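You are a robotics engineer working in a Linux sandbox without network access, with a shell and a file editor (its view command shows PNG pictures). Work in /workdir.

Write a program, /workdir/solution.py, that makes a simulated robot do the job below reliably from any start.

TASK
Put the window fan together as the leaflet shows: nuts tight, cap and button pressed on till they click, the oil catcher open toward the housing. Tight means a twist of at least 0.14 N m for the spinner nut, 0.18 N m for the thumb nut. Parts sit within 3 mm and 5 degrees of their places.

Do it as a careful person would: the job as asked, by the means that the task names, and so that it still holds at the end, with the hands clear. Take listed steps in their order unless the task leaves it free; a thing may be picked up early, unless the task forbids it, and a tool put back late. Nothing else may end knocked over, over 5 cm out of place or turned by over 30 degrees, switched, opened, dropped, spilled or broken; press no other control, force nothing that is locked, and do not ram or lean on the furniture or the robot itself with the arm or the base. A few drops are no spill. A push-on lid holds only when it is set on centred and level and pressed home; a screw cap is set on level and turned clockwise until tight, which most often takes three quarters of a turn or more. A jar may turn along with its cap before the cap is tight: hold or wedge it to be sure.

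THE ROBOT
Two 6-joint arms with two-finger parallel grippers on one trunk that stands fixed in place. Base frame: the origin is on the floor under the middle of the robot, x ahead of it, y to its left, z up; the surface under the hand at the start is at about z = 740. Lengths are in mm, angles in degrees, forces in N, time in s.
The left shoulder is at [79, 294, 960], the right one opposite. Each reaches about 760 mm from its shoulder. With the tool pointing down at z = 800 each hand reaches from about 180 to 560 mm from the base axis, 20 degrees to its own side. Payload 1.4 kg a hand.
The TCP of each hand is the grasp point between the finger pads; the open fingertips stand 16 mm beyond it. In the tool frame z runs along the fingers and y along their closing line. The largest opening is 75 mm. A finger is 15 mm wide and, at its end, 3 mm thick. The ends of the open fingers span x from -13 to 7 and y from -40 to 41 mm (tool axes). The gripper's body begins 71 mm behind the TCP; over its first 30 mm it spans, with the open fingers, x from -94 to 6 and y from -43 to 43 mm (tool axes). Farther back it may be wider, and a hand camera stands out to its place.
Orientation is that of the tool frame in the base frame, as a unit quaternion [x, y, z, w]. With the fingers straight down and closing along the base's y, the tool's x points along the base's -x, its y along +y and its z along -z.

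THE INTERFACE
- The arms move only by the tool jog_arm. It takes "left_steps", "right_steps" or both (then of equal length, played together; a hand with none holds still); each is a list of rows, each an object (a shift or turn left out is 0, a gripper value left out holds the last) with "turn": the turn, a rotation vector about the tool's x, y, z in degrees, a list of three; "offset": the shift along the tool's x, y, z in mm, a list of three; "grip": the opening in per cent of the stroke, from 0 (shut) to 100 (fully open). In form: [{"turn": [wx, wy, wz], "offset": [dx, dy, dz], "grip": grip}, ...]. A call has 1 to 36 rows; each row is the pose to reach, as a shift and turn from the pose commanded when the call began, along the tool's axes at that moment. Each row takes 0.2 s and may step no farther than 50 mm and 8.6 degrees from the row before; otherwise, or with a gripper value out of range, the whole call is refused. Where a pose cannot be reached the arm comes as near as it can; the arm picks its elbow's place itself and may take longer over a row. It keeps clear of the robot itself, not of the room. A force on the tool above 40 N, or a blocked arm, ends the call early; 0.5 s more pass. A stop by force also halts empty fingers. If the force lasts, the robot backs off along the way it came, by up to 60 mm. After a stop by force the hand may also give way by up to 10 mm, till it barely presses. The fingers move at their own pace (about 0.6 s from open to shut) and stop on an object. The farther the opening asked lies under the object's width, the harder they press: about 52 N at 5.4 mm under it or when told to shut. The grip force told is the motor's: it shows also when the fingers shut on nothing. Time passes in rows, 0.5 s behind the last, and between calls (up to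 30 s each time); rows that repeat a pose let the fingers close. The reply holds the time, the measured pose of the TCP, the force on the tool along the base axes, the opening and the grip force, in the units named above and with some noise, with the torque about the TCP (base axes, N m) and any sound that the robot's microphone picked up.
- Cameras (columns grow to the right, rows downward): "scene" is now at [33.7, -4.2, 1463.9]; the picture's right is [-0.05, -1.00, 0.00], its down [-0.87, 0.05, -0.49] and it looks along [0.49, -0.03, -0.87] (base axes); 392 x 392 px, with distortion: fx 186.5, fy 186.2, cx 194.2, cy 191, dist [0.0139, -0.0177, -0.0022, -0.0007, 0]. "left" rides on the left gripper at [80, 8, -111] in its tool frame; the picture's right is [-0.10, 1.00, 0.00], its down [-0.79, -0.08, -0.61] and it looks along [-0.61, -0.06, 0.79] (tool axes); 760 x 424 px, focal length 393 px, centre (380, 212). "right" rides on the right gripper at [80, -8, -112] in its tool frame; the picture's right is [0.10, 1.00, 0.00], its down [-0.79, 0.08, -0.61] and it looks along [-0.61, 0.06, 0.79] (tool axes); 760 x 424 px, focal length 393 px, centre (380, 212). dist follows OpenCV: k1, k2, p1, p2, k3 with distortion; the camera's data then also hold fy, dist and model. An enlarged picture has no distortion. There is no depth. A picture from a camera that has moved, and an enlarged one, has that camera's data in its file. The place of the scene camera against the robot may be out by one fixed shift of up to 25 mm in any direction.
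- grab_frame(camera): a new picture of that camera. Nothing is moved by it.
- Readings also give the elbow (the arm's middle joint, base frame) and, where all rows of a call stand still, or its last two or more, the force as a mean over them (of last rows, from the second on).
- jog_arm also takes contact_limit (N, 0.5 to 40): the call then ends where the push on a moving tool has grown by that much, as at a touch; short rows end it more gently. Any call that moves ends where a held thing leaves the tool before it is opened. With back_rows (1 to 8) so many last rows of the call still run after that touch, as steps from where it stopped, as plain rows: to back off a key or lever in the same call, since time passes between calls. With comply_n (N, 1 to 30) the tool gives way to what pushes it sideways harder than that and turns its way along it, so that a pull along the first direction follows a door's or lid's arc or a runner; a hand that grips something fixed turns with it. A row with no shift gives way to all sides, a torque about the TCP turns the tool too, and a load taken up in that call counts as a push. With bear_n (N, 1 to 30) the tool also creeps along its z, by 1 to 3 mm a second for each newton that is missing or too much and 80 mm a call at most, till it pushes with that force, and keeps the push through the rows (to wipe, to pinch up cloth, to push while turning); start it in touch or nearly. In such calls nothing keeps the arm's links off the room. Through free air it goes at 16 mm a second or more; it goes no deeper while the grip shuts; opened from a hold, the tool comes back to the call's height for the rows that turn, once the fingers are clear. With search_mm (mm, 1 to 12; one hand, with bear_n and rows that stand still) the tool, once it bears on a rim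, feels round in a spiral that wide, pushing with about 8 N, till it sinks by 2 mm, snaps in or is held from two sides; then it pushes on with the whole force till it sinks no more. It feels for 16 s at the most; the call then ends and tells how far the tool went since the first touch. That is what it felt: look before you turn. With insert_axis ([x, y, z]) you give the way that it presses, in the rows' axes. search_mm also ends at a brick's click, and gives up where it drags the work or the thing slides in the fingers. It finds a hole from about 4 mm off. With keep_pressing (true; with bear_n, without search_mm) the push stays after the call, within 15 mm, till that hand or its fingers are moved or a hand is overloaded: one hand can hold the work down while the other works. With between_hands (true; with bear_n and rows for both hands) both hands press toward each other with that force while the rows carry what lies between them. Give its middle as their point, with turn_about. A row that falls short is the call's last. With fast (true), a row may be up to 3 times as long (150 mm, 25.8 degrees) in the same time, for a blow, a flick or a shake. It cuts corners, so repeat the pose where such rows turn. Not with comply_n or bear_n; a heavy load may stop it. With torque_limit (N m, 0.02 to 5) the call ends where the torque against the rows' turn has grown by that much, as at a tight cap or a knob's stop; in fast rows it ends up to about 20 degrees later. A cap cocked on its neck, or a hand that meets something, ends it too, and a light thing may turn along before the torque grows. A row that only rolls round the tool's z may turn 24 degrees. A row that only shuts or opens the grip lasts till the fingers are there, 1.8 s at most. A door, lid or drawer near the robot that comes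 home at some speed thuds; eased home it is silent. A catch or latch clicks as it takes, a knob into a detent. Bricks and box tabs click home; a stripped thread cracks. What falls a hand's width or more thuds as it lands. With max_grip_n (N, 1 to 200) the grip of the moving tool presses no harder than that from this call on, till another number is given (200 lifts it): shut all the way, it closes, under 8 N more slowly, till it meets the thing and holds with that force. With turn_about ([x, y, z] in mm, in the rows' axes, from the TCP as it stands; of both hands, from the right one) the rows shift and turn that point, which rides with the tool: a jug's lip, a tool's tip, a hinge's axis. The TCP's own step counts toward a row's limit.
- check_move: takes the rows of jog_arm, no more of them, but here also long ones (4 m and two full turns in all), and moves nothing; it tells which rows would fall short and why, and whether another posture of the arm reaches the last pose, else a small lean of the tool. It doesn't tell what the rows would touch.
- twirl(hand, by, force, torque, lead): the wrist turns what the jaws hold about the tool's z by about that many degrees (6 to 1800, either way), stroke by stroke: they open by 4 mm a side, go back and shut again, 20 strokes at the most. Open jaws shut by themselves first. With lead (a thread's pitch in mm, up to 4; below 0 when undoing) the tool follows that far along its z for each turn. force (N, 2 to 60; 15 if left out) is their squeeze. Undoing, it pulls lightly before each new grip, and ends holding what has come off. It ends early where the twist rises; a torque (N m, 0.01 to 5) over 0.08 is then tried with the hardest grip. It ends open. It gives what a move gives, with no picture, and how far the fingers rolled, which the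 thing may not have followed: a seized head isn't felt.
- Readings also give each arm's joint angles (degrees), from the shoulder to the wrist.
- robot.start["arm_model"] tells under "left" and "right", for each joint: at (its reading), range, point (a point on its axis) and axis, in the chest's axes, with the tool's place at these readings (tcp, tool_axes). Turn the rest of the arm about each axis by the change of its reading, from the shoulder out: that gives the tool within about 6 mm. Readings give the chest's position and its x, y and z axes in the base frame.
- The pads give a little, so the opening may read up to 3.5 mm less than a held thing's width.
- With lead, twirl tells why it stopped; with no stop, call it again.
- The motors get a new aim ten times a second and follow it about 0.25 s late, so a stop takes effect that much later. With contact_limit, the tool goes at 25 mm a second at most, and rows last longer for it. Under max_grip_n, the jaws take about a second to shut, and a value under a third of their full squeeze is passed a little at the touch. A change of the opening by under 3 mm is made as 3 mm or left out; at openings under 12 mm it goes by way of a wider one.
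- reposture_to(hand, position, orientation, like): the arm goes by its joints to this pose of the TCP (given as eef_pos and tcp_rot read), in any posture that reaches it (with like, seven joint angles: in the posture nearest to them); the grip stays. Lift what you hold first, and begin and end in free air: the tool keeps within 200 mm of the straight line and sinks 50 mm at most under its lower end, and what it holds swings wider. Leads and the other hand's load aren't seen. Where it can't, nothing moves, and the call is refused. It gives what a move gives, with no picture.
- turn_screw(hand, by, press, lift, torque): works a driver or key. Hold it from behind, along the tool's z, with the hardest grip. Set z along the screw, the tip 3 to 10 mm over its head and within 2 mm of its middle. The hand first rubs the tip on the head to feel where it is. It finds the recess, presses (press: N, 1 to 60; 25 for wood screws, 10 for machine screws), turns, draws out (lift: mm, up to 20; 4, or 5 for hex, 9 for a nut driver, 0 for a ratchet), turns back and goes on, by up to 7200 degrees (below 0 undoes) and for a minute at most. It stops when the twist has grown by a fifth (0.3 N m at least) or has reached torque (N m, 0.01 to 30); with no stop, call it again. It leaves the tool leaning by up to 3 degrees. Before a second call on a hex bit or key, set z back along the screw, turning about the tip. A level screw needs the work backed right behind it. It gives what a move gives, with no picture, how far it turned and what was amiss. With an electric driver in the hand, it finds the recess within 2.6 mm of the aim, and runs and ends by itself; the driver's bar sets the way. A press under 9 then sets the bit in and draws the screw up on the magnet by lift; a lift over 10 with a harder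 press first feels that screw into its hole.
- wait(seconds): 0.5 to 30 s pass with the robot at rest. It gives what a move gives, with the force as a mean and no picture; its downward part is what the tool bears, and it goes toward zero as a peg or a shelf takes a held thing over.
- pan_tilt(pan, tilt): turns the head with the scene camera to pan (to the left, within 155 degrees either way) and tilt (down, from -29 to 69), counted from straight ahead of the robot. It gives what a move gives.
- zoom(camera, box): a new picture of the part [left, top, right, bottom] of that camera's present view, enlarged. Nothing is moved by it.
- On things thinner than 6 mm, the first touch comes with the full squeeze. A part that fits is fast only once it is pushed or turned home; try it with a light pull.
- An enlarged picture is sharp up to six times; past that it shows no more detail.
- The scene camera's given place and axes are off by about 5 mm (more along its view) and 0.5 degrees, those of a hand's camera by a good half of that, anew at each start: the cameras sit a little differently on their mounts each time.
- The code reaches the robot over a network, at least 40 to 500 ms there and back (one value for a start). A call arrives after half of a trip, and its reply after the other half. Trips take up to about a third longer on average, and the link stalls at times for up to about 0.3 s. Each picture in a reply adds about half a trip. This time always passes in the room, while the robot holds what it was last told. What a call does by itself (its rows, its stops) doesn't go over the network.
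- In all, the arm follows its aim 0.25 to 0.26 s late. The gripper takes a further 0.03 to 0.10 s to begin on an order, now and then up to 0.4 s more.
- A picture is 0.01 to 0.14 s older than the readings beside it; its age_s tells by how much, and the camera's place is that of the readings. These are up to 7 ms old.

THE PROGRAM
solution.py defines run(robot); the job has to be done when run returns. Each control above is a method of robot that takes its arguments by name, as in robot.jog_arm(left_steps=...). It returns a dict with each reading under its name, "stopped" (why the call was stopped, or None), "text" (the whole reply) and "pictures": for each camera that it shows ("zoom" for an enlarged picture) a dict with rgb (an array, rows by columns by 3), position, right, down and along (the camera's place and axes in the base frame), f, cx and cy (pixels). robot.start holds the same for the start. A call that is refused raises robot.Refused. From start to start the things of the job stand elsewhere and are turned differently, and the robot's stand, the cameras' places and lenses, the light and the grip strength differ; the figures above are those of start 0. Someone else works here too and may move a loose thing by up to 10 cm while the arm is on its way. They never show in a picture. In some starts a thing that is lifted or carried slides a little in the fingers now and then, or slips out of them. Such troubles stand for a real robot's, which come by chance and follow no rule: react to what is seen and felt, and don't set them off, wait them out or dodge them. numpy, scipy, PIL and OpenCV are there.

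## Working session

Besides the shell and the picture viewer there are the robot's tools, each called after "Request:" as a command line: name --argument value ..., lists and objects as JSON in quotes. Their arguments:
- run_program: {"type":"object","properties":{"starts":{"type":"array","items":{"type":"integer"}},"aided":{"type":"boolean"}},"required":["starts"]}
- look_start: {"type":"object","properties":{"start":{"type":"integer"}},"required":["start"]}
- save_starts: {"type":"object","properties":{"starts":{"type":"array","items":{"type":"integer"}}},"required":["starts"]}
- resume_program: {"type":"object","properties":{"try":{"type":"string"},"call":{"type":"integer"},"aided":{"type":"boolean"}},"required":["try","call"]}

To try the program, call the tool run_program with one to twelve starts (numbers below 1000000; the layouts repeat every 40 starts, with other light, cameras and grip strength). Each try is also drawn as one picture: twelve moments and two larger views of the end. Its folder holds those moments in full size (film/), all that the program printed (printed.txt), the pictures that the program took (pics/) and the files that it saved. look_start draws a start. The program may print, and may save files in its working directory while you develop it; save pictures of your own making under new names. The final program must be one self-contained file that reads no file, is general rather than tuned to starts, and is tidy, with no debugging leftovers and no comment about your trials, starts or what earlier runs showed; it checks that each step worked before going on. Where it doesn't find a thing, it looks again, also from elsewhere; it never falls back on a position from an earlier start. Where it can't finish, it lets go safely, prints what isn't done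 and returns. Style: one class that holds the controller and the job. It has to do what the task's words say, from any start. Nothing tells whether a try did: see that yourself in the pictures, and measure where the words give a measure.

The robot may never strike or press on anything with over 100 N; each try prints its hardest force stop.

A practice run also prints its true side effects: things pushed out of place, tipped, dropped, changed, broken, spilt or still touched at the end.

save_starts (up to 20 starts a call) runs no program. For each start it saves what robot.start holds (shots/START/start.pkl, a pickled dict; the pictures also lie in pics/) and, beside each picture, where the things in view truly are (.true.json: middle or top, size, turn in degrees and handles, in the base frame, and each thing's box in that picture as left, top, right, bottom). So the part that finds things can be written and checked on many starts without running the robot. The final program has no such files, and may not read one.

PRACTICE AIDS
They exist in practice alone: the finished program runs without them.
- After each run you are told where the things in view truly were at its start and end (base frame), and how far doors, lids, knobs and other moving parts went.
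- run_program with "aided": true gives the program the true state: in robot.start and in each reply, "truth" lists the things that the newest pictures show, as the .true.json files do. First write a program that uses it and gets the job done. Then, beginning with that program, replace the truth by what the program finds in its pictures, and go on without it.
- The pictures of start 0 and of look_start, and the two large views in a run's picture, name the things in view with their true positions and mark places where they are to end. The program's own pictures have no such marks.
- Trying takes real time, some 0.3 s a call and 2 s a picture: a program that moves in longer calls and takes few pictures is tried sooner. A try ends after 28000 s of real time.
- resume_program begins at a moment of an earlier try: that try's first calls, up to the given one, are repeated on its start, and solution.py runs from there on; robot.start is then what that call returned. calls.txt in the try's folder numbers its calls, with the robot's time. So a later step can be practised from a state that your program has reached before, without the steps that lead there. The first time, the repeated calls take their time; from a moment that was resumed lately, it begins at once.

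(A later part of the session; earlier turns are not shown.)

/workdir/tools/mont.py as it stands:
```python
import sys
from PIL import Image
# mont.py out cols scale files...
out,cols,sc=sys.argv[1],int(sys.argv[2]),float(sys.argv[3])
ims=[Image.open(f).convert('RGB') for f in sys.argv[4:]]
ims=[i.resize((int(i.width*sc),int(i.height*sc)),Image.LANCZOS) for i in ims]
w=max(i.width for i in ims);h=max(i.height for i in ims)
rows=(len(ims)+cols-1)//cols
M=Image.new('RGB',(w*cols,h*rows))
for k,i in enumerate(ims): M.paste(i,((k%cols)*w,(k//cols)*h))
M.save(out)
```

```bash
cd /workdir && cat src/g_plan.py src/i_job.py dev/dbg.py dev/main.py
```

```text
    # ------------------------------------------------------------ choosing grasps

    def awkwardness(self, arm, tools, opening, things, rise):
        """A cost for each tool pose, reached from `rise` above: it grows with lean, and near joint limits and things."""
        shape, tools = tools.shape[:-2], tools.reshape(-1, 4, 4)
        cost = np.full(len(tools), np.inf)
        keep = np.flatnonzero((tools[:, 2, 2] < -0.45) & (np.abs(tools[:, 2, 1]) < 0.55))
        low = tools[keep]
        high = shifts(rise * way_off(low)) @ low
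        joints, spare = self.reach(arm, low)
        spare, across = np.minimum(spare, self.reach(arm, high)[1]), (-SIDE[arm.hand] * joints[:, 0] - 45).clip(0)
        keep, low, high, spare, across = (a[spare > 6] for a in (keep, low, high, spare, across))
        gap = clearance(low, gripper_balls(opening), things, 5.0)
        keep, low, high, spare, across, gap = (a[gap > 0.8] for a in (keep, low, high, spare, across, gap))
        gap = np.minimum(gap, clearance(high, gripper_balls(opening), self.fixtures, 5.0)).clip(0.01)
        lean = np.degrees(np.arccos(-low[:, 2, 2].clip(-1, 1)))
        cost[keep] = (lean / 30) ** 2 + lean / 60 + 8 * np.abs(low[:, 2, 1]) + 12 / spare + 3 / gap + across / 20
        return cost.reshape(shape)

    def hidden_share(self, arm, part, tools):
        """How much of a lying part other things hide from a hand's camera, for some tool poses."""
        eyes = (tools @ true_mount(arm.hand, arm.errors))[:, :3, 3]
        frames = [(thing.shape, inverse(thing.pose)) for thing in self.obstacles(part, *self.boards, *self.fixtures)]
        return np.mean([np.any([hidden(shape, carry(T, point), carry(T, eyes)) for shape, T in frames], 0)
                        for point in carry(part.pose, part.middle) + circle(part.radius, 0, 6)], 0)

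    def station(self, part, T, seated=False):
        """For a pose of a part: what each way of holding it costs there, by arm, and the tool pose that does so."""
        tools, things = T @ grasps_of(part), [*self.obstacles(part), Record(shape=part.shape, pose=T)]
        opening, rise = (part.width + 8, part.engage + 22) if seated else (part.width + 12, HOVER)
        # A loose part may fall the last bit onto its seat, and beside a thin one the fingers may brush the ground.
        slack = shift(z=5 if seated and not part.fastening else 1.5 * (part.middle[2] < 3))
        cost = np.array([self.awkwardness(arm, slack @ tools, opening, things, rise) for arm in self.arms])
        cost += 0.12 * (part.grips[:, 2] - part.grips[:, 2].min())[:, None, None, None]
        if T is part.pose and not part.band:
            for arm, costs in zip(self.arms, cost):
                costs[np.isfinite(costs)] += 8 * self.hidden_share(arm, part, shift(z=HOVER) @ tools[np.isfinite(costs)])
        if seated and isinstance(part.fastening, float):
            cost = np.mean([np.roll(cost, k, 3) for k in range(7)], 0)
        best = cost.argmin(3)[:, :, :, None]
        return Record(cost=np.take_along_axis(cost, best, 3) * (2 if seated and part.fastening else 1), seated=seated,
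                      tools=np.take_along_axis(tools[None], best[..., None, None], 3))

    def free_spots(self, part):
        """Where a part may be put down: one place near it and one that both arms reach."""
        spots, size = [], np.linalg.norm(part.body[:, :2], axis=1).max()
        bare = cv2.blur(np.maximum(*(likeness(self.chart.hues, colour) for colour in (TABLE_COLOUR, BOARD_COLOUR))), (41, 41))
        points = grid(range(230, 520, 30), range(-480, 481, 30), (BOARD_TOP + 6,))
        rim = np.r_[circle(size, 0), circle(size / 2, 0, 12), circle(0, 0, 1)]
        room = clearance(shifts(points + 100 * UP), np.c_[rim, np.zeros(len(rim))],
                         [Record(shape=t.shape, pose=shift(z=100) @ t.pose) for t in self.obstacles(part, *self.boards)], 70)
        for point, free in zip(points[room > 20], room[room > 20]):
            inside = max((BOARD_HALF - np.abs(carry(inverse(board.pose), point)[:2])).min() for board in self.boards)
            if inside > 45 or inside < -part.radius - 25 and bare[tuple(chart_cells(self.chart, point))] > 0.3:
                spots.append((np.r_[point[:2], BOARD_TOP if inside > 0 else TABLE], 70 - min(free, 1.5 * abs(inside))))
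        def stretch(spot):
            return [max(0, abs(np.linalg.norm((spot - arm_base(hand))[:2]) - 330) - 50) for hand in SIDE]
        for trouble in (lambda spot: min(stretch(spot)) + 0.2 * np.linalg.norm(spot - part.pose[:3, 3]), lambda spot: max(stretch(spot))):
            if spots:
                yield min(spots, key=lambda s: trouble(s[0]) + 2 * s[1])[0]

    def plan(self, part):
        """The next carry of a part: to its seat or, to take it anew, to a free spot. Gives the arm and both tool poses."""
        start, goal = self.station(part, part.pose), self.station(part, self.housing.pose @ part.seat, True)
        due = part is next(other for other in self.parts if not other.done)
        best, stations = ((start.cost + goal.cost).min() if due else np.inf, goal), []
        yaws = np.array([turn(z=a) for a in range(0, 360, 45)])
        flat, on_side = yaws[:{2: 4, 4: 8}.get(part.turns, 1)], [] if part.band else yaws @ turn(x=-90)
        first, second = (on_side, flat @ turn(x=180 * (part.pose[2, 2] < 0))) if part.turns == 4 else (flat, on_side)
        for lyings, good in ((first, 11), (second, 40)):
            if best[0] < good:
                break
            for spot, lying in itertools.product(self.free_spots(part), lyings):
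                middle = spot - UP * carry(lying, part.body - part.middle)[:, 2].min()
                stations.append(self.station(part, pose(middle) @ lying @ pose(-part.middle)))
            drops = [self.leaning(station) for station in stations] if not part.band else stations
            rest = np.array([(station.cost + goal.cost).min() for station in stations])
            rest = [min(own, *((station.cost + drop.cost).min() + other for drop, other in zip(drops, rest)))
                    for station, own in zip(stations, rest)]
            best = min([best, *(((start.cost + drop.cost).min() + own, drop) for drop, own in zip(drops, rest))], key=lambda b: b[0])
        D("plan", part.name, best[0], "direct", (start.cost + goal.cost).min(), "pick", start.cost.min(), "place", goal.cost.min(), best[1].seated)  #D
        if not np.isfinite(best[0]):
            self.forget(part, doubt=True)
            raise RuntimeError("no hand can take it as it lies")
        way = np.unravel_index((start.cost + best[1].cost).argmin(), start.cost.shape)
        D("  way", self.arms[way[0]].hand, part.grips[way[1]], way[2] * 5 - 180, self.reach(self.arms[way[0]], start.tools[way])[0].round(), self.reach(self.arms[way[0]], best[1].tools[way])[0].round())  #D
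        return Record(arm=self.arms[way[0]], grasp=inverse(part.pose) @ start.tools[way], end=best[1].tools[way], seated=best[1].seated)

    @staticmethod
    def leaning(station):
        """The same station for a small part that may be let go leaning a little, and settles by itself."""
        costs = np.array([np.roll(station.cost, k, 2) + abs(k) for k in range(-2, 3)])
        tools, best = np.array([np.roll(station.tools, k, 2) for k in range(-2, 3)]), costs.argmin(0)[None]
        return Record(cost=costs.min(0), tools=np.take_along_axis(tools, best[..., None, None], 0)[0], seated=False)

    def stroke_for(self, part):
        """The arm and the tool poses, 10 degrees apart, for a long clockwise stroke round a nut that is nearly home."""
        tools, best = (self.housing.pose @ part.seat @ grasps_of(part))[-1, 36:46, ::-1, 0], (-np.inf, None, None)
        for arm in self.arms:
            costs = self.awkwardness(arm, tools, part.width + 9, self.obstacles(part), 25)
            for ring, cost in zip(tools.reshape(-1, 36, 4, 4), costs.reshape(-1, 36)):
                for first, count in itertools.product(np.flatnonzero(np.isfinite(cost)), range(5, 23)):
                    run = np.arange(first, first + count) % 36
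                    merit = -40 / count - cost[run].max()
                    if merit > best[0]:
                        best = merit, arm, ring[run]
        require(best[1], "no hand can turn it")
        return best[1:]

    # ------------------------------------------------------------ the job

    def get_ready(self):
        """Finds everything, calibrates the arms and draws the housing within reach."""
        if self.scene is None:
            self.call("pan_tilt", pan=0, tilt=60)
            picture = self.call("grab_frame", camera="scene")["pictures"]["scene"]
            self.scene = guess(None, given_pose(picture), (0.01, 0.01, 15, 0.6, 0.6, 0.01))
            self.park()
            for arm in self.arms:
                self.calibrate_mount(arm)
        self.survey()
        for arm in self.arms:
            self.calibrate_arm(arm, 5 - len(arm.sightings))
            require(len(arm.sightings) >= 4, "a hand's camera doesn't find the housing")
        self.draw_housing()
        for arm in self.arms[::-1]:
            self.calibrate_arm(arm, 8 - len(arm.sightings))
        return True

    def advance(self, part):
        """Takes a part one step nearer to being fitted; tells whether it is."""
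        if self.fan_lost:
            self.survey()
            self.fan_lost = False
            if not self.parts[0].placed:
                self.draw_housing()
        if not part.placed:
            if part.pose is None:
                self.search(part)
            if self.bring_in_reach(part):
                return False
            plan = self.pick(part)
            arm, self.clicks = plan.arm, 0
            if not plan.seated:
                self.put_down(arm, plan.end)
                return False
            self.watch_housing()
            self.set_on(arm, plan.end)
            self.check_seat(arm, part, part.engage if part.fastening else SEATED)
            part.placed = True
        if part.fastening and not (part.fastening == "click" and self.clicks):
            self.check_seat(self.press_home(part) if part.fastening == "click" else self.screw_home(part), part, SEATED)
        part.pose = self.housing.pose @ part.seat
        return True

    def back_off(self):
        """Puts back what a hand still holds and frees both hands."""
        for arm in self.arms:
            part = arm.held
            with contextlib.suppress(RuntimeError):
                if part and self.holds(arm):
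                    self.move(arm, shift(z=20 + part.engage * (arm.tool[2, 3] > arm.taken_at[2, 3] + 5)) @ arm.tool, pace=5)
                    self.put_down(arm, arm.taken_at)
            if arm.held:
                arm.held = None
                self.forget(part)
            with contextlib.suppress(RuntimeError):
                if arm.tool[2, 3] < TABLE + 170:
                    self.grip(arm, arm.opening + 9)
                    self.move(arm, shift(z=50) @ arm.tool)

    def persist(self, step, *arguments):
        """Repeats a step till it tells that it is done, backing off after each trouble."""
        troubles = ["it takes too many moves"]
        for _ in range(2 * ATTEMPTS):
            try:
                if step(*arguments):
                    return
            except RuntimeError as trouble:
                troubles.append(str(trouble))
                D("TROUBLE", trouble)  #D
                self.back_off()
                if len(troubles) > ATTEMPTS:
                    break
        raise RuntimeError(troubles[-1])

    def assemble(self):
        try:
            self.persist(self.get_ready)
            with contextlib.suppress(RuntimeError):
                self.persist(self.make_room)
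            for part in self.parts:
                self.persist(self.advance, part)
                part.done = True
                D("DONE", part.name, TRUEZ(part), "t", G.t)  #D
            print("The fan is put together.")
            self.persist(self.put_boards_back)
        except RuntimeError as trouble:
            print(f"Not done: {', '.join(part.name for part in self.parts if not part.done)}. With the first of these, {trouble}.")
        for arm in self.arms * 2:
            with contextlib.suppress(RuntimeError):
                self.park(arm)


def run(robot):
    FanAssembly(robot).assemble()


# ---- dev only
import pickle as _pk, os as _os, time as _time, traceback as _tb
np.set_printoptions(precision=2,suppress=True,linewidth=250)
G=Record(n=0,t=0,truth={},off=np.eye(4),f=None,log=None,level=2,show=True,dir='.',replay=False,cap=1500)
def D(*a,level=1):
    if G.f is None: G.f=open(G.dir+'/dbg.txt','w')
    print(f'{G.n}'+'.'*(level-1),*[f'{x:.2f}' if isinstance(x,(float,np.floating)) else ' '.join(str(x).split()).replace('[ ','[') if isinstance(x,np.ndarray) else x for x in a],file=G.f); G.f.flush()
def SHOW(view,things,tag):
    if not G.show: return
    im=np.ascontiguousarray(view.rgb[...,::-1].astype(np.uint8))
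    for t,c in zip(things,((0,0,255),(0,200,0),(255,0,255),(255,100,0))*9):
        for u in traced(view,t)[1]: cv2.circle(im,(int(u[0]*16),int(u[1]*16)),12,c,-1,cv2.LINE_AA,4)
    cv2.imwrite(f'{G.dir}/o{G.n:04d}_{tag}.jpg',im)
def WHERE(part,gauge=False):
    if part.pose is None: return 'NONE'
    H=part.name=='housing'; T=part.pose@pose((0,-21,59.5) if H else part.middle); ts=G.truth.get('window fan housing' if H else part.name)
    s=f'{T[:3,3].round(1)} tilt {angle(T[:3,2],UP):.0f} dir {heading(T[:3,2]):.0f} yaw {heading(T[:3,0]):.1f}'
    if ts:
        t=min(ts,key=lambda t:np.linalg.norm(t['centre']-T[:3,3]))
        if gauge: G.off=pose((*t['centre'][:2],0))@turn(z=wrap(t['yaw']-heading(T[:3,0]))*.5)@pose((*-T[:2,3],0))
        s+=f" | err {(carry(G.off,T[:3,3])-t['centre']).round(1)} tilt {t['tilt']} yaw {t['yaw']}"
    return ' '.join(s.split())
def _note(r):
    G.t=r.get('t',G.t); by={}
    if 'left_eef_pos' in r: G.r=r
    for t in r.get('truth') or (): by.setdefault(t['name'],[]).append(t)
    for k,v in by.items():
        if k=='thumb nut' and len(v)==1: v=v+sorted(G.truth.get(k,[]),key=lambda t:-np.linalg.norm(np.subtract(t['centre'],v[0]['centre'])))[:1]
        G.truth[k]=v
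def _pack(r):
    r=dict(r); r['pictures']={k:{**v,'rgb':cv2.imencode('.png',np.asarray(v['rgb']),[cv2.IMWRITE_PNG_COMPRESSION,1])[1].tobytes()} for k,v in r.get('pictures',{}).items()}; return r
def SNAP(s):
    arms=[{**{k:v for k,v in vars(a).items() if k!='sightings'},'held':[k for k,p in enumerate(s.parts) if p is a.held]} for a in s.arms]
    return dict(n=G.n,arms=arms,parts=[(p.pose,p.placed) for p in s.parts],housing=s.housing.pose,boards=[(b.pose,b.home) for b in s.boards],scene=s.scene and s.scene.pose,fixtures=[f.pose for f in s.fixtures],off=G.off,truth=G.truth)
class Rec:
    def __init__(s,robot):
        s.t0=_time.time(); s.snap=open('snap.pkl','wb'); s.robot=robot; s.start=robot.start; s.Refused=robot.Refused; G.log=open('log.pkl','wb'); _pk.dump(('start',{},_pack(robot.start)),G.log); _note(robot.start)
    def __getattr__(s,name):
        def f(**kw):
            G.n+=1
            if hasattr(G,'s') and (name!='jog_arm' or G.n%5==0): _pk.dump(SNAP(G.s),s.snap); s.snap.flush()
            if G.n>G.cap: raise KeyError('call cap')
            try: r=getattr(s.robot,name)(**kw)
            except s.Refused as e: _pk.dump((name,kw,str(e)),G.log); D('REFUSED',name,e); raise
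            _pk.dump((name,kw,_pack(r)),G.log); G.log.flush(); _note(r); _os.path.exists('/workdir/tmp/STOP') and 1/0
            if name not in('zoom','grab_frame','check_move'):
                x=[l for l in r['text'].split('\n') if l.split(':')[0] not in s.start and 'allow a turn' not in l and 'mean force' not in l and 'stops so far' not in l]
                if x: D('TEXT',x)
            return r
        return f
def TRUEZ(part):
    ts=G.truth.get(part.name); h=G.truth.get('window fan housing')
    if not ts or not h: return ''
    H=pose((*h[0]['centre'][:2],745))@turn(z=h[0]['yaw'])@shift(y=21); c=carry(H@part.seat,part.middle); t=min(ts,key=lambda t:np.linalg.norm(t['centre']-c))
    return f"T{(t['centre']-c).round().astype(int).tolist()}/{t['tilt']}/{t['yaw']:.0f}".replace(' ','')
def run(robot):
  try:
    s=FanAssembly(robot if G.replay else Rec(robot)); G.s=s; s.assemble()
    v=s.scene_view(s.housing.pose[:3,3]+60*UP,160); SHOW(v,[],'end'); D('END',*[TRUEZ(p) for p in s.parts])
  except Exception: D(_tb.format_exc())
```

```bash
cd /workdir && cat src/h_work.py
```

```text
    # ------------------------------------------------------------ bringing things within reach

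    def shove(self, arm, way, length, force):
        """Moves the tool against a drag, which it takes to be `force` at first; gives how far it got."""
        start, done, load = self.tool_at(arm, arm.planned), 0.0, push(force * way)
        with contextlib.suppress(RuntimeError):
            for _ in range(int(length / 10) + 6):
                self.move(arm, pose(way * min(done + 20, length)) @ start, load, 5)
                done = way @ (carry(arm.tool, PAD_POINT) - carry(start, PAD_POINT))
                D("  shove", done, load[:3], arm.links - arm.planned, G.r[arm.hand + "_contact_force"], level=2)  #D
                if done > length - 3:
                    break
                lags = self.strains(arm, arm.links)[:, :2] / FRICTION_LAG[:, None]
                load[:2] += 0.8 * np.linalg.lstsq(lags, (arm.planned - arm.links) / FRICTION_LAG, rcond=None)[0]
                load[:2] *= 20 / max(20, np.linalg.norm(load[:2]))
        self.move(arm, pose(way * done) @ start)
        return done

    def easiest(self, tools, move, opening):
        """Of some tool poses that are to be shifted by `move`: the cost, the arm and the pose of the easiest."""
        costs = np.array([self.awkwardness(arm, tools, opening, self.obstacles(), 40)
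                          + 0.3 * self.awkwardness(arm, pose(move + 30 * unit(move)) @ tools, opening, self.fixtures, 40)
                          for arm in self.arms])
        arm, tool = np.unravel_index(costs.argmin(), costs.shape)
        return costs.min(), self.arms[arm], tools[tool]

    def draw_housing(self):
        """Draws the housing to where all its seats are in reach, by its shaft or the near wall of its bore."""
        for _ in range(4):
            middle = self.housing.pose[:3, 3]
            move = np.array([410 + 60 * self.housing.pose[0, 1], self.fixtures[1].pose[1, 3], middle[2]]) - middle
            if np.abs(move / (14, 30, 1)).max() < 1:
                return
            way = unit(move)
            holds = np.array([pose(middle + way * out + UP * height) @ tool_down(yaw, tilt)
                              for yaw, tilt in grid(range(-30, 31, 10), range(0, 55, 5))
                              for out, height in ((0, 66), *((out, 40) for out in (35, 45, 55) if way[0] < -0.8))])
            for length in np.linalg.norm(move) * np.array([1, 0.7, 0.4]):
                cost, arm, hold = self.easiest(holds, way * length, 22)
                if np.isfinite(cost):
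                    break
            require(np.isfinite(cost), "the housing is out of reach")
            slack = free_run(hold, way, self.housing)
            D("hook", arm.hand, cost, self.reach(arm, hold)[0].round(), slack, length)  #D
            self.make_way(arm)
            self.travel(arm, shift(z=40) @ hold, 22)
            require(self.sees_housing(arm), "the housing isn't where it was")
            self.move(arm, hold)
            self.grip(arm, SHUT)
            self.move(arm, pose(way * slack) @ hold, pace=4)
            moved = pose(way * self.shove(arm, way, length, 8.0))
            self.set_housing(moved @ self.housing.pose)
            self.move(arm, moved @ hold)
            self.grip(arm, 22)
            self.move(arm, shift(z=50) @ moved @ hold)
            self.park()
            self.watch_housing(40)
            self.survey()

    def push_board(self, board, badness):
        """Pushes a board by its edge with the shut fingers, in the way that leaves it in the least bad pose."""
        rim = np.array([(*point[:2], 8, 0) for point, _, length, _ in board_pushes() if length == 20])
        tips = np.array([tool_down(yaw, tilt) @ pose(-PAD_POINT) for yaw, tilt in grid(range(-120, 121, 15), range(0, 50, 10))])
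        for point, way, length, move in sorted(board_pushes(), key=lambda p: badness(board.pose @ p[3]) + 0.05 * p[2]):
            out = board.pose[:3, np.abs(point[:2] / BOARD_HALF).argmax()]
            point, way = carry(board.pose, point), board.pose[:3, :3] @ way
            if clearance((board.pose @ move)[None], rim, [self.housing, *self.fixtures]) > 4:
                cost, arm, tool = self.easiest(pose(point - 22 * way + 9.5 * UP) @ tips[np.abs(tips[:, :3, 1] @ out) > 0.85], way * length, SHUT)
                if cost < 8:
                    break
        else:
            raise RuntimeError("the board can't be pushed")
        D("push", arm.hand, point, way, length, cost, self.reach(arm, tool)[0].round(), to_six(move)[[0, 1, 5]])  #D
        self.make_way(arm)
        self.travel(arm, shift(z=30) @ tool, SHUT)
        self.settle(arm, tool, 4, 1.5)
        self.move(arm, pose(way * free_run(tool, way, board)) @ tool, pace=4)
        done = self.shove(arm, way, length, 2.0)
        board.pose = between(board.pose, board.pose @ move, done / length)
        self.move(arm, pose(way * done + 3 * UP) @ tool)
        self.move(arm, shift(z=40) @ arm.tool)
        self.park()
        board.pose = self.seek_flat(board, 175, 45)[1].pose
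        D("board", to_six(inverse(board.home) @ board.pose)[[0, 1, 5]])  #D

    @staticmethod
    def astray(board, T):
        """How far a board is out of place, as a share of what is allowed."""
        move = to_six(inverse(board.home) @ T)
        return max(np.linalg.norm(move[:2]) / 50, abs(move[5]) / 30)

    def bring_in_reach(self, part):
        """Pushes a board nearer if a part lies too far out on it; tells whether it did."""
        base = min(map(arm_base, SIDE), key=lambda base: np.linalg.norm(base - part.pose[:3, 3]))
        distance = np.linalg.norm((part.pose[:3, 3] - base)[:2])
        for board in self.boards:
            place = carry(inverse(board.pose), part.pose[:3, 3])
            if distance > 620 and (np.abs(place[:2]) < BOARD_HALF + 10).all() and self.station(part, part.pose).cost.min() > 5.5:
                steps = (step for step in range(10, 70, 10)
                         if self.station(part, pose(step * unit((base - part.pose[:3, 3]) * (1, 1, 0))) @ part.pose).cost.min() < 4.6)
                wanted = distance - next(steps, 60)
                self.push_board(board, lambda T: max(np.linalg.norm((carry(T, place) - base)[:2]), wanted)
                                + 8 * self.astray(board, T) ** 4)
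                self.survey()
                return True
        return False

    def make_room(self):
        """Takes a small part that lies close by the housing to a free spot; tells whether none did."""
        for part in self.parts[1:]:
            if part.pose is not None and not part.band:
                above = shift(*carry(part.pose, part.middle)[:2], TABLE + 45)
                if clearance(above[None], np.zeros((1, 4)), [self.housing], 45) < min(part.radius + 25, 44):
                    plan = self.pick(part)
                    self.put_down(plan.arm, plan.end)
                    return False
        return True

    def put_boards_back(self):
        """Pushes a board back that is too far from its place; tells whether none was."""
        for board in self.boards:
            if self.astray(board, board.pose) > 0.88:
                self.push_board(board, lambda T: max(self.astray(board, T), 0.5))
                return False
        return True

    # ------------------------------------------------------------ handling

    def approach(self, part):
        """Brings a hand over a part and looks, till what it sees suits its plan; gives that plan."""
        for _ in range(4):
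            if not part.sure and (part.turns == 4 or self.station(part, part.pose).cost.min() > 7):
                self.inspect(self.look_at(part, (190, 260, 340)), part)
            plan = self.plan(part)
            arm, tool = plan.arm, part.pose @ plan.grasp
            self.make_way(arm)
            self.travel(arm, pose(HOVER * way_off(tool)) @ tool, part.width + 14)
            self.trim(arm)
            self.inspect(arm, part)
            change = to_six(inverse(tool) @ part.pose @ plan.grasp)
            room = clearance((part.pose @ plan.grasp)[None], gripper_balls(part.width + 12), self.obstacles(part))
            if np.linalg.norm(change[:3]) < 15 and np.linalg.norm(change[3:]) < 8 and room > -1.5 and part.sure:
                return plan
        raise RuntimeError("it isn't clear how it lies")

    def pick(self, part):
        """Takes a part up; gives the plan for carrying it."""
        plan = self.approach(part)
        arm, tool = plan.arm, part.pose @ plan.grasp
        self.settle(arm, pose(16 * way_off(tool)) @ tool, 2.5, 6)
        self.settle(arm, tool, 2.2, 1.8)
        self.grip(arm, 0)
        D(" gripped", arm.opening, to_six(inverse(tool) @ arm.tool).round(1))  #D
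        arm.held, arm.taken_at, arm.grasp = part, tool, inverse(arm.tool) @ part.pose
        arm.grasp[1, 3] -= carry(arm.grasp @ plan.grasp, PAD_POINT)[1]
        require(self.holds(arm), "the fingers missed it")
        for force in (0, 2, 4):
            self.move(arm, shift(z=25) @ tool, push(force * UP), 5)
            if self.height(arm, tool) < 10:
                D("  LIFT", force, self.height(arm, tool))  #D
                self.jiggle(arm, 1.5)
            if self.height(arm, tool) >= 10:
                require(self.holds(arm), "it slipped out of the fingers")
                self.measure_grasp(arm)
                return plan
        raise RuntimeError("it doesn't come up")

    @staticmethod
    def holds(arm):
        return max(arm.held.width - 5, 0.6) < arm.opening < arm.held.width + 3

    def let_go(self, arm, rise=35):
        """Opens the fingers a little and draws them off upward."""
        part, tool = arm.held, arm.tool
        arm.lead, arm.bias = np.zeros((2, 6))
        arm.planned = arm.links
        self.follow(arm, [arm.links])
        arm.held = None
        self.grip(arm, part.width + 9)
        self.move(arm, pose(rise * way_off(tool)) @ tool, pace=6)

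    def put_down(self, arm, tool):
        self.travel(arm, shift(z=20) @ tool)
        self.move(arm, shift(z=-3) @ tool, pace=4)
        self.let_go(arm)

    @staticmethod
    def height(arm, goal):
        return (carry(arm.tool, PAD_POINT) - carry(goal, PAD_POINT))[2]

    def jiggle(self, arm, force):
        """Tugs what the tool holds to and fro, one way after another."""
        aim, strains = arm.planned + arm.bias + arm.strain, self.strains(arm, arm.links)
        twist = 0.07 * force * (arm.held.turns < 5)
        tugs = [push(force * turn(z=a)[:3, 0], twist * way) for a, way in zip((0, 180, 300, 120, 240, 60), (1, -1, -1, 1, 1, -1))]
        self.drive(arm, [aim + strains @ tug for tug in (*tugs, NO_LOAD) for _ in range(2)])

    def lower(self, arm, goal, floor):
        """Lowers a held part till it is `floor` mm over its seat, jiggling it where it catches; tells whether it got there."""
        mouth, clicks, forces = arm.held.engage, self.clicks, [1.2, 2.0, 3.0, 3.5, 4.0, 4.5]
        aim = height = self.height(arm, goal)
        while height > floor and self.clicks == clicks:
            aim = max(aim - (5 if height > mouth - 3 else 12), min(floor - 3, aim - 2))
            self.move(arm, shift(z=aim) @ goal, pace=3)
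            before, height = height, self.height(arm, goal)
            D("  lower", aim, height, to_six(inverse(goal @ arm.grasp) @ arm.held.pose).round(1), TRUEZ(arm.held))  #D
            while height > max(floor, aim + 5, before - 1):
                if not arm.held.fastening and height < floor + 3.5 and len(forces) < 6:
                    return True
                if not self.holds(arm) or len(forces) < (6 if height > mouth - 2.5 else 1):
                    return False
                aim = height - 5.5
                self.move(arm, shift(z=aim) @ goal)
                self.jiggle(arm, forces.pop(0))
                before, height = height, self.height(arm, goal)
                D("  jiggle", height, to_six(inverse(goal @ arm.grasp) @ arm.held.pose).round(1), TRUEZ(arm.held))  #D
        return True

    def aim_at_seat(self, arm, goal):
        """Looks at the held part and the fan; gives the tool's pose for the part at home."""
        part = arm.held
        require(self.holds(arm), "it slipped out of the fingers")
        held, seat = self.sight_fan(arm, part, self.held_guesses(arm))
        self.fan_lost = seat is None
        require(not self.fan_lost, "the fan isn't where it was")
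        if held.match > 0.55:
            part.pose, arm.grasp = held.pose, inverse(arm.tool) @ held.pose
        else:
            require(self.measure_grasp(arm), "it has shifted in the fingers")
        return like(part, seat, goal @ arm.grasp) @ inverse(arm.grasp)

    def set_on(self, arm, tool):
        """Sets the held part on its seat or, if it is to be fastened, as far on as it goes freely."""
        part = arm.held
        mouth = np.c_[STUDS, (37, 37)] if part.turns == 2 else corners((-25, -25, 0), (25, 25, 26)) if part.turns == 4 else np.zeros((1, 3))
        goal = like(part, self.housing.pose @ part.seat, tool @ arm.grasp) @ inverse(arm.grasp)
        self.travel(arm, shift(z=part.engage + 20) @ goal)
        self.trim(arm)
        goal = self.aim_at_seat(arm, goal)
        for offset in carry(turn(z=heading(goal[:3, 1])), ((0, 0, 0), (0, 0, 0), (0, 2.5, 0), (0, -2.5, 0), (2, 0, 0), (-2, 0, 0), (0, 5, 0), (0, -5, 0))):
            self.settle(arm, shift(z=part.engage + 9) @ goal, 2.5, 5, carry(arm.grasp, mouth))
            goal = pose(offset) @ self.aim_at_seat(arm, goal)
            self.settle(arm, shift(z=part.engage + 3) @ goal, 1.0, 2.5, carry(arm.grasp, mouth))
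            room = clearance(shifts(on_axis(*range(8))) @ goal, gripper_balls(part.width), self.obstacles(part))
            if self.lower(arm, goal, part.engage - 3 if part.fastening else 1.2 + np.argmax(room > 0)):
                if part.fastening == "click":
                    self.press(arm, (8, 16))
                elif part.fastening:
                    self.move(arm, goal, pace=3)
                    self.jiggle(arm, 1.2)
                    D("  nut on", self.height(arm, goal), TRUEZ(part))  #D
                self.let_go(arm, 25)
                return
        raise RuntimeError("it doesn't go on")

    def sight_seated(self, arm, part):
        """Looks at a part on the fan; gives how high it sits over its seat (infinite if it isn't on it), and that seat."""
        home = like(part, self.housing.pose @ part.seat, part.pose)
        found, seat = self.sight_fan(arm, part, [guess(part.shape, T, (2, 2, 4, 2, 2, 2), pose(carry(T, part.middle)))
                                                 for T in (part.pose, *(shifts(on_axis(0, 3, 6)) @ home))])
        if seat is None or found.match < 0.5:
            return np.inf, None
        off = carry(found.pose, part.middle) - carry(seat, part.middle)
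        if part.turns > 4 and not part.band:
            sight = unit(found.pose[:3, 3] - (arm.tool @ true_mount(arm.hand, arm.errors))[:3, 3])
            off -= sight * (off[:2] @ sight[:2]) / (sight[:2] @ sight[:2] + 0.2)
        turned = np.linalg.norm(to_six(inverse(like(part, seat, found.pose)) @ found.pose)[3:])
        D(" gap", off.round(1), turned, TRUEZ(part))  #D
        if np.linalg.norm(off[:2]) > 4 or turned > 6:
            return np.inf, seat
        part.pose = shift(z=off[2]) @ home
        return off[2], seat

    def check_seat(self, arm, part, allowed):
        """Sees that a part sits no more than `allowed` mm over its seat, if need be from other sides; gives gap and seat."""
        tool, seen = arm.tool, False
        for swerve in (0, 35, -35):
            look = shift(z=10) @ about(part.pose[:3, 3], turn(z=swerve)) @ tool
            if swerve:
                if not np.isfinite(self.awkwardness(arm, look[None], arm.opening, self.obstacles(), 0)):
                    continue
                self.travel(arm, look)
            gap, seat = self.sight_seated(arm, part)
            if gap < allowed:
                return gap, seat
            seen |= seat is not None
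        if not seen:
            part.placed, self.fan_lost = False, True
            self.forget(part)
        raise RuntimeError("it doesn't sit on its seat")

    # ------------------------------------------------------------ fastening

    def press(self, arm, forces):
        """Bears down where the tool stands, ever harder, till something clicks."""
        tool = arm.tool
        for force in forces:
            if not self.clicks:
                self.follow(arm, [self.links_for(arm, shift(z=self.height(arm, tool) - 2) @ tool)] * 4, push(-force * UP))
                D("  press", force, to_six(inverse(tool) @ arm.tool).round(1), G.r[arm.hand + "_contact_force"])  #D

    def press_home(self, part):
        """Presses on a part with the shut fingers till it clicks."""
        top = carry(part.pose, 2 * part.middle)
        tools = np.array([pose(top + 8 * UP) @ tool_down(yaw, tilt) @ shift(-1, 0, -16)
                          for yaw, tilt in grid(range(-180, 180, 20), range(0, 35, 5))])
        cost, arm, tool = self.easiest(tools, -UP, SHUT)
        require(np.isfinite(cost), "no hand can press it")
        self.make_way(arm)
        self.travel(arm, shift(z=15) @ tool, SHUT)
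        self.settle(arm, tool, 1.5, 4)
        self.move(arm, shift(z=-12) @ tool, pace=3)
        self.press(arm, (12, 18, 23, 27, 31))
        self.move(arm, shift(z=-8) @ tool)
        self.move(arm, shift(z=15) @ tool)
        self.grip(arm, part.width + 14)
        require(self.clicks, "it doesn't click")
        return arm

    def twist(self, arm, axis):
        """The clockwise torque on a nut: the lesser of what the wrist tells and of what the joints' trailing shows."""
        rates = self.links_for(arm, about(axis, turn(z=-1)) @ arm.tool) - self.links_for(arm, arm.tool)
        return min((arm.planned - arm.links) / SERVO_GIVE @ rates, arm.twist)

    def screw_home(self, part):
        """Spins a nut down with a light grip, stroke by stroke, and tightens it with a firm one."""
        arm, stroke = self.stroke_for(part)
        axis, middle, turned = (self.housing.pose @ part.seat)[:3, 3], len(stroke) // 2 - 1, 0
        D("stroke", arm.hand, len(stroke), angle(stroke[0][:3, 2], -UP))  #D
        self.make_way(arm)
        self.travel(arm, shift(z=28) @ stroke[middle], part.width + 12)
        gap, seat = self.check_seat(arm, part, part.engage)
        stroke, axis, gap, at = pose(seat[:3, 3] - axis) @ stroke, seat[:3, 3], np.clip(gap, 0, 7), middle
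        for _ in range(1 + 400 // len(stroke)):
            rise = shift(z=max(gap - turned / 320, 0))
            self.regrip(arm, part, rise @ stroke[at::-1], 15)
            at, snug, arm.bias, arm.strain = 0, False, np.zeros(6), self.strains(arm, arm.links) @ BEARING
            for batch in np.array_split(range(1, len(stroke)), 1 + len(stroke) // 13):
                free = self.follow(arm, [self.links_for(arm, rise @ stroke[k]) for k in batch], BEARING, fast=True, torque_limit=0.2)
                at = np.argmin([angle(T[:3, 0], arm.tool[:3, 0]) for T in stroke])
                D("  spin", turned + 10 * at, free, self.twist(arm, axis), G.r[arm.hand + "_wrist_torque"][2], self.height(arm, stroke[at]), TRUEZ(part), level=2)  #D
                snug = not free or self.twist(arm, axis) > 0.17
                if snug:
                    break
            turned += 10 * at
            if snug:
                self.regrip(arm, part, rise @ stroke[np.linspace(at, middle, abs(at - middle) + 1, dtype=int)], 200)
                start, at = arm.tool, middle + 2
                for degrees in range(2, 22, 2):
                    self.move(arm, about(axis, turn(z=-degrees)) @ start)
                    D("  tighten", degrees, self.twist(arm, axis), G.r[arm.hand + "_wrist_torque"][2], TRUEZ(part))  #D
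                    if degrees > 4 and self.twist(arm, axis) > part.fastening + TIGHTER:
                        arm.held, arm.grasp = part, inverse(arm.tool) @ self.housing.pose @ part.seat
                        self.let_go(arm, 25)
                        return arm
        raise RuntimeError("it doesn't get tight")

    def regrip(self, arm, part, tools, squeeze):
        """Lets go of a nut, goes round it by some poses and takes it again."""
        arm.strain = np.zeros(6)
        self.grip(arm, part.width + 10)
        if abs(self.height(arm, tools[0])) > 3:
            self.move(arm, tools[0])
        self.follow(arm, [self.links_for(arm, T) for T in tools], fast=True)
        self.trim(arm)
        self.settle(arm, tools[-1], 3.5, 3)
        self.grip(arm, 0, squeeze)
        require(abs(arm.opening - part.width) < 4, "the fingers missed it")
```

```bash
cd /workdir && cat tools/l.sh tools/bench.py; tools/l.sh 017 19 0 60 all | cut -c1-220 | head -90
```

```text
#!/bin/bash
# l.sh run start from to [all]
awk -v a=$3 -v b=$4 '$1+0>=a && $1+0<=b' /workdir/runs/$1_start$2/dbg.txt | if [ -z "$5" ]; then grep -v '^[0-9]*\.'; else cat; fi | cut -c1-170
# from bench import * ; s=load('013',2,633) -> controller in the state just before call n; picture calls give the logged pictures from n on
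import sys,glob,pickle,time; sys.path.insert(0,'/workdir/tools')
from replay import entries,unpack
exec(compile(''.join(open(f).read() for f in sorted(glob.glob('/workdir/src/*.py')))+open('/workdir/dev/dbg.py').read(),'all','exec'))
G.f=sys.stdout; G.dir='/workdir/tmp'
def snaps(d):
    with open(d+'/snap.pkl','rb') as f:
        while True:
            try: yield pickle.load(f)
            except (EOFError,pickle.UnpicklingError): return
def load(run,st,n):
    d=glob.glob(f'/workdir/runs/{run}_start{st}')[0]; q=[x for x in snaps(d) if x['n']<=n][-1]; pics=[]; over=None
    for k,(name,kw,r) in enumerate(entries(d)):
        if k==0: start=unpack(r)
        elif k<n and name=='grab_frame' and kw['camera']=='scene': over=r
        elif k>=n:
            if name not in('zoom','grab_frame'): break
            pics.append(unpack(r))
    def pic(**kw):
        r=pics.pop(0) if len(pics)>1 else pics[0]; _note(r); p=list(r['pictures'].values())[0]
        return {**r,'pictures':{k:p for k in('zoom','left','right','scene')}}
    s=FanAssembly(Record(start=start,zoom=pic,grab_frame=pic)); G.n,G.off,G.truth=n,q['off'],q['truth']
    for p,(T,pl) in zip(s.parts,q['parts']): p.pose,p.placed,p.done=T,pl,pl
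    for a,v in zip(s.arms,q['arms']): vars(a).update(v); a.held=s.parts[v['held'][0]] if v['held'] else None
    shape=add_box(new_shape(6.0),(*-BOARD_HALF,0),(*BOARD_HALF,10),1.0)
    s.housing.pose=q['housing']; s.boards=[Record(shape=shape,pose=T,home=h,middle=UP) for T,h in q['boards']]; s.scene=guess(None,q['scene'],[1]*6)
    s.fixtures[0].pose=q['fixtures'][0]
    for T in q['fixtures'][1:]: s.fixtures.append(Record(shape=add_solid(new_shape(),corners((175,-225,0),(315,225,330))),pose=T))
    s.overview=new_view(unpack(over)['pictures']['scene'],s.scene)
    s.overview.table=np.median(sample(s.overview.rgb,project(s.overview,grid(range(220,330,10),range(-450,450,10),(TABLE,)))[None])[0],0)
    s.chart=Record(hues=np.zeros(CHART_SIZE+(3,)),eye=np.array([34,0,1464.])); s.P={p.name.split()[-1]:p for p in s.parts}
    s.arm=min(s.arms,key=lambda a:abs(a.links[0])+(a.links[1]<0)*100)
    return s
6 mount left [2.35 -0.4 -1.74 0.06 -0.04 -0.11] 0.99
7 mount right [-0.71 -2.44 -3.89 0.09 0.11 0.17] 0.99
15.   spot housing [719. 68.5] match 0.82 colour 0.72
15.   spot housing [714.5 -195.5] match 0.62 colour 0.31
15. found housing 0.48 [650.1 63.4 804.5] tilt 0 dir 32 yaw -93.1 | err [-13.9 15.4 5.5] tilt 0 yaw -94.0
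19 scene [0.83 0.69] [-0. -0. 10.31 -0.15 0.13 -0. ] 0.85 [655.9 62.6 804.5] tilt 0 dir -96 yaw -93.0 | err [0. 0. 5.5] tilt 0 yaw -94.0
19.   spot fan guard [726.5 -188. ] match 0.93 colour 0.46
19. found fan guard 0.39 [ 695. -186.2 780.1] tilt 1 dir 130 yaw 97.6 | err [ 1.8 -0.2 0.1] tilt 0 yaw 97.0
19.   spot grease ring [741.5 400. ] match 0.91 colour 0.53
19. found grease ring 0.44 [701. 376.6 776.1] tilt 0 dir 50 yaw -0.0 | err [-3.1 0.5 0.1] tilt 0 yaw -89.0
19.   spot fan wheel [554. 272.5] match 0.99 colour 0.63
19. found fan wheel 0.61 [551.8 274.5 765. ] tilt 0 dir -33 yaw 0.0 | err [-3.2 0.8 -0. ] tilt 0 yaw -89.0
19.   spot oil catcher [506. 412.] match 0.93 colour 0.42
19. found oil catcher 0.37 [498.8 401.4 774.6] tilt 88 dir -162 yaw 108.1 | err [-3.1 0.1 -0.4] tilt 0 yaw 107.0
19.   spot guard cap [429.5 -122. ] match 0.94 colour 0.94
19.   spot guard cap [518. 313.] match 0.58 colour 0.29
19. found guard cap 0.82 [ 433.1 -122.8 746.4] tilt 0 dir 151 yaw -0.0 | err [ 0.5 -2.5 0.4] tilt 0 yaw -119.0
19.   spot spinner nut [471.5 -306.5] match 0.93 colour 0.84
19.   spot spinner nut [923. 674.5] match 0.35 colour 0.77
19.   spot spinner nut [183.5 475. ] match 0.59 colour 0.48
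19. found spinner nut 0.73 [ 472.4 -306.5 752.9] tilt 0 dir 139 yaw 0.0 | err [ 3.1 -2.5 -0.1] tilt 0 yaw -103.0
19.   spot thumb nut [528.5 -302. ] match 0.96 colour 0.66
19.   spot thumb nut [551. -371.] match 0.95 colour 0.66
19.   spot thumb nut [155. 284.5] match 0.24 colour 0.78
19.   spot thumb nut [155. 319.] match 0.22 colour 0.73
19. found thumb nut 0.60 [ 524.3 -299.7 758. ] tilt 0 dir 69 yaw 0.0 | err [ 3.1 -2.1 0. ] tilt 0 yaw -147.0
19.   spot thumb nut [551. -371.] match 0.95 colour 0.66
19.   spot thumb nut [155. 284.5] match 0.24 colour 0.78
19.   spot thumb nut [155. 319.] match 0.22 colour 0.73
19.   spot thumb nut [170. -488.] match 0.32 colour 0.63
19. found thumb nut 0.60 [ 546.4 -367.2 758. ] tilt 0 dir -10 yaw 0.0 | err [ 3.7 -1.9 0. ] tilt 0 yaw -87.0
19.   spot red washer [756.5 235. ] match 0.89 colour 0.85
19.   spot red washer [645.5 -582.5] match 0.44 colour 0.37
19. found red washer 0.68 [750.2 233.1 760.5] tilt 0 dir 170 yaw -0.0 | err [-2.2 0.6 0.5] tilt 0 yaw -89.0
19.   spot speed button [446. -200.] match 0.89 colour 0.64
19.   spot speed button [783.5 187. ] match 0.79 colour 0.36
19.   spot speed button [791. -62.] match 0.56 colour 0.40
19.   spot speed button [156.5 502. ] match 0.39 colour 0.17
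19. found speed button 0.51 [ 445.2 -199.9 749.8] tilt 0 dir -34 yaw -0.0 | err [ 1.9 -2.7 -0.2] tilt 0 yaw 170.0
19.   spot brass spacer [369.5 395.5] match 0.99 colour 0.62
19. found brass spacer 0.61 [373.1 398.9 745.7] tilt 0 dir 93 yaw 0.0 | err [-2.8 -1.2 -0.3] tilt 0 yaw -145.0
22.   sight left [-21.12 52.59 56.85 35.31 0.86 -0.21] match 0.61 385.96 [12.94 10.48 0.27 2.26 -0.75 -3.21]
24.   sight left [-8.28 42.54 71.59 33.84 24.35 58.82] match 0.55 480.26 [5.24 4.52 1.61 0.6 1.37 -1.81]
26.   sight left [-34.08 42.54 69.81 37.39 -26.17 -12.22] match 0.94 421.92 [7.64 5.86 -6.47 -1.67 2.45 -2.42]
26.   errors [0.12 -0.06 0.03 -1.27 -0.11 -2.92 -14.25 11.97 -0.09 -0.05 -1.02 0. 2.2 -0.46 -1.74 0.03 0.01 -0.08] chi 0.09
29.   sight left [-16.75 55.04 38.68 58.49 8.31 61.57] match 0.93 448.91 [3.07 -1.57 1.02 -0.71 -0.52 -0.09]
29.   errors [0.43 -0.04 -0.25 -1.92 -0.35 -2.32 -18.77 10.34 0.29 -0.06 -0.59 0.02 2.26 0.1 -1.73 0.27 -0.03 -0.09] chi 0.41
31.   sight left [-20.86 35.87 84. 22.88 2.67 -21.49] match 0.92 444.84 [0.39 -0.32 -0.23 -0.16 -0.17 -0.01]
31.   errors [0.56 -0.05 -0.26 -1.99 -0.31 -2.2 -19.56 9.15 0.86 0.04 -0.53 0.02 2.31 -0.02 -1.72 0.21 -0.05 -0.1 ] chi 0.41
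34 watch 0.88 [656.1 62.6 804.5] tilt 0 dir -106 yaw -93.0 | err [ 0.1 -0. 5.5] tilt 0 yaw -94.0
34 TROUBLE a hand's camera doesn't find the housing
43 watch 0.88 [656. 62.6 804.5] tilt 0 dir -112 yaw -93.0 | err [ 0. -0.1 5.5] tilt 0 yaw -94.0
43.   spot fan guard [718.76 -192.92] match 0.90 colour 0.50
43. found fan guard 0.62 [ 695.2 -186.2 780. ] tilt 1 dir 128 yaw 97.5 | err [ 2. -0.2 -0. ] tilt 0 yaw 97.0
43.   spot grease ring [721.11 387.97] match 0.91 colour 0.54
43.   spot grease ring [741.5 400. ] match 0.91 colour 0.54
43. found grease ring 0.67 [701.1 376.6 776.1] tilt 0 dir 60 yaw -0.0 | err [-3. 0.5 0.1] tilt 0 yaw -89.0
43.   spot fan wheel [559.09 278.35] match 0.98 colour 0.63
43. found fan wheel 0.90 [551.9 274.4 765. ] tilt 0 dir 65 yaw -0.0 | err [-3.2 0.7 -0. ] tilt 0 yaw -89.0
43.   spot oil catcher [511.82 412.63] match 0.98 colour 0.42
43. found oil catcher 0.60 [498.8 401.3 774.6] tilt 88 dir -162 yaw 107.7 | err [-3.1 0.1 -0.4] tilt 0 yaw 107.0
43.   spot guard cap [428.42 -121.39] match 0.94 colour 0.93
43.   spot guard cap [518. 313.] match 0.67 colour 0.29
43. found guard cap 1.23 [ 433.2 -122.7 746.3] tilt 0 dir 163 yaw -0.0 | err [ 0.6 -2.4 0.3] tilt 0 yaw -119.0
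43.   spot spinner nut [471.1 -305.6] match 0.92 colour 0.89
43.   spot spinner nut [921.5 674.5] match 0.36 colour 0.78
43.   spot spinner nut [183.5 475. ] match 0.60 colour 0.47
43. found spinner nut 1.13 [ 472.5 -306.5 752.8] tilt 0 dir 136 yaw -0.0 | err [ 3.3 -2.4 -0.2] tilt 0 yaw -103.0
43.   spot thumb nut [526.31 -300.94] match 0.94 colour 0.67
43.   spot thumb nut [551. -371.] match 0.96 colour 0.68
43.   spot thumb nut [155. 283.] match 0.21 colour 0.78
43.   spot thumb nut [155. 304.] match 0.21 colour 0.80
43. found thumb nut 0.89 [ 524.2 -299.5 758.1] tilt 0 dir -134 yaw -0.0 | err [ 3.1 -1.9 0.1] tilt 0 yaw -147.0
43.   spot thumb nut [548.61 -368.79] match 0.96 colour 0.68
43.   spot thumb nut [155. 283.] match 0.21 colour 0.78
43.   spot thumb nut [155. 304.] match 0.21 colour 0.80
43.   spot thumb nut [155. 259.] match 0.24 colour 0.74
43. found thumb nut 0.94 [ 546.5 -367.2 758.1] tilt 0 dir -54 yaw -0.0 | err [ 3.7 -1.8 0.1] tilt 0 yaw -87.0
43.   spot red washer [755.74 234.85] match 0.83 colour 0.86
43.   spot red washer [645.5 -582.5] match 0.47 colour 0.31
43. found red washer 0.90 [750.6 233.1 760.4] tilt 0 dir 146 yaw -0.0 | err [-1.8 0.6 0.4] tilt 0 yaw -89.0
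43.   spot speed button [442.25 -198.49] match 0.85 colour 0.58
43.   spot speed button [447.5 -201.5] match 0.85 colour 0.58
43.   spot speed button [792.5 -63.5] match 0.55 colour 0.37
43.   spot speed button [783.5 187. ] match 0.79 colour 0.38
43.   spot speed button [155. 502.] match 0.40 colour 0.17
43. found speed button 0.62 [ 445.3 -199.7 749.7] tilt 0 dir -7 yaw -0.0 | err [ 2. -2.4 -0.3] tilt 0 yaw 170.0
43.   spot brass spacer [368.82 393.81] match 0.95 colour 0.63
43. found brass spacer 0.85 [373.4 399. 745.6] tilt 0 dir 68 yaw 0.0 | err [-2.5 -1.1 -0.4] tilt 0 yaw -145.0
46.   sight left [-8.41 49.39 57.76 44.83 27.81 14.23] match 0.92 401.30 [0.58 -1. -0.09 -0.19 -0.02 -0.15]
```

```bash
cd /workdir && tools/l.sh 017 19 44 110 all | grep -v "spot\|found" | cut -c1-220 | head -60; ls runs/017_start19/*.jpg | head -40; python3 tools/mont.py tmp/m.png 2 1.0 runs/017_start19/o0022_cal.jpg runs/017_start19/o0024_cal.jpg
```

```text
46.   sight left [-8.41 49.39 57.76 44.83 27.81 14.23] match 0.92 401.30 [0.58 -1. -0.09 -0.19 -0.02 -0.15]
46.   errors [0.7 -0.06 -0.33 -2.04 -0.25 -2.09 -20.27 8.14 1.37 0.09 -0.41 0.03 2.28 -0.08 -1.73 0.17 -0.03 -0.1 ] chi 0.43
48.   sight left [-23.49 52.16 61.27 28.57 -2.1 24.67] match 0.89 452.31 [-0.43 0.06 -0.04 0.21 0.07 0.25]
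48.   errors [0.64 -0.1 -0.31 -2.04 -0.26 -2.1 -19.8 8.66 1.89 0.1 -0.34 0.03 2.34 -0.13 -1.73 0.15 -0.04 -0.11] chi 0.50
51 watch 0.88 [656.1 62.6 804.5] tilt 0 dir -116 yaw -93.0 | err [ 0.1 -0. 5.5] tilt 0 yaw -94.0
54.   sight right [41.32 55.48 46.55 44.51 22.57 57.38] match 0.88 484.57 [33.55 10.59 -6.46 -0.86 -4.27 -0.79]
54.   errors [0.32 -0.08 -0.11 -3.04 -2.09 1.01 -15.49 3.45 -1.37 0.18 -0.92 0.01 -0.61 -2.37 -3.84 0.1 0.07 0.12] chi 0.06
57 watch 0.89 [656. 62.6 804.5] tilt 0 dir -119 yaw -93.0 | err [ 0. -0.1 5.5] tilt 0 yaw -94.0
57 TROUBLE a hand's camera doesn't find the housing
66 watch 0.88 [656.1 62.6 804.5] tilt 0 dir -122 yaw -93.0 | err [ 0.1 -0. 5.5] tilt 0 yaw -94.0
67 watch 0.89 [656. 62.6 804.5] tilt 0 dir -123 yaw -93.0 | err [ 0.1 -0.1 5.5] tilt 0 yaw -94.0
68 watch 0.87 [656.1 62.6 804.5] tilt 0 dir -126 yaw -93.0 | err [ 0.1 -0. 5.5] tilt 0 yaw -94.0
68 TROUBLE a hand's camera doesn't find the housing
77 watch 0.88 [656. 62.6 804.5] tilt 0 dir -126 yaw -93.0 | err [ 0. -0.1 5.5] tilt 0 yaw -94.0
78 watch 0.87 [656.1 62.6 804.5] tilt 0 dir -128 yaw -93.0 | err [ 0.1 -0. 5.5] tilt 0 yaw -94.0
79 watch 0.89 [656. 62.6 804.5] tilt 0 dir -129 yaw -93.0 | err [ 0. -0.1 5.5] tilt 0 yaw -94.0
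79 TROUBLE a hand's camera doesn't find the housing
88 watch 0.88 [656.1 62.6 804.5] tilt 0 dir -130 yaw -93.0 | err [ 0.1 -0. 5.5] tilt 0 yaw -94.0
89 watch 0.89 [656. 62.6 804.5] tilt 0 dir -131 yaw -93.0 | err [ 0. -0.1 5.5] tilt 0 yaw -94.0
90 watch 0.88 [656.1 62.6 804.5] tilt 0 dir -132 yaw -93.0 | err [ 0.1 -0. 5.5] tilt 0 yaw -94.0
90 TROUBLE a hand's camera doesn't find the housing
99 watch 0.89 [656. 62.6 804.5] tilt 0 dir -132 yaw -93.0 | err [ 0. -0.1 5.5] tilt 0 yaw -94.0
100 watch 0.88 [656.1 62.6 804.5] tilt 0 dir -133 yaw -93.0 | err [ 0.1 -0. 5.5] tilt 0 yaw -94.0
101 watch 0.89 [656. 62.6 804.5] tilt 0 dir -133 yaw -93.0 | err [ 0. -0.1 5.5] tilt 0 yaw -94.0
101 TROUBLE a hand's camera doesn't find the housing
102 END T[-298,341,-26]/0/-145 T[30,314,-20]/0/-89 T[-120,213,-28]/0/-89 T[77,170,-50]/0/-89 T[-211,-364,-72]/0/-103 T[14,-248,-57]/0/97 T[-247,-434,-97]/0/-147 T[-71,-28
runs/017_start19/o0016_flat.jpg
runs/017_start19/o0017_flat.jpg
runs/017_start19/o0018_flat.jpg
runs/017_start19/o0019_flat.jpg
runs/017_start19/o0022_cal.jpg
runs/017_start19/o0024_cal.jpg
runs/017_start19/o0026_cal.jpg
runs/017_start19/o0029_cal.jpg
runs/017_start19/o0031_cal.jpg
runs/017_start19/o0034_flat.jpg
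runs/017_start19/o0043_flat.jpg
runs/017_start19/o0046_cal.jpg
runs/017_start19/o0048_cal.jpg
runs/017_start19/o0051_flat.jpg
runs/017_start19/o0054_cal.jpg
runs/017_start19/o0057_flat.jpg
runs/017_start19/o0066_flat.jpg
runs/017_start19/o0067_flat.jpg
runs/017_start19/o0068_flat.jpg
runs/017_start19/o0077_flat.jpg
runs/017_start19/o0078_flat.jpg
runs/017_start19/o0079_flat.jpg
runs/017_start19/o0088_flat.jpg
runs/017_start19/o0089_flat.jpg
runs/017_start19/o0090_flat.jpg
runs/017_start19/o0099_flat.jpg
runs/017_start19/o0100_flat.jpg
runs/017_start19/o0101_flat.jpg
runs/017_start19/o0102_end.jpg
```

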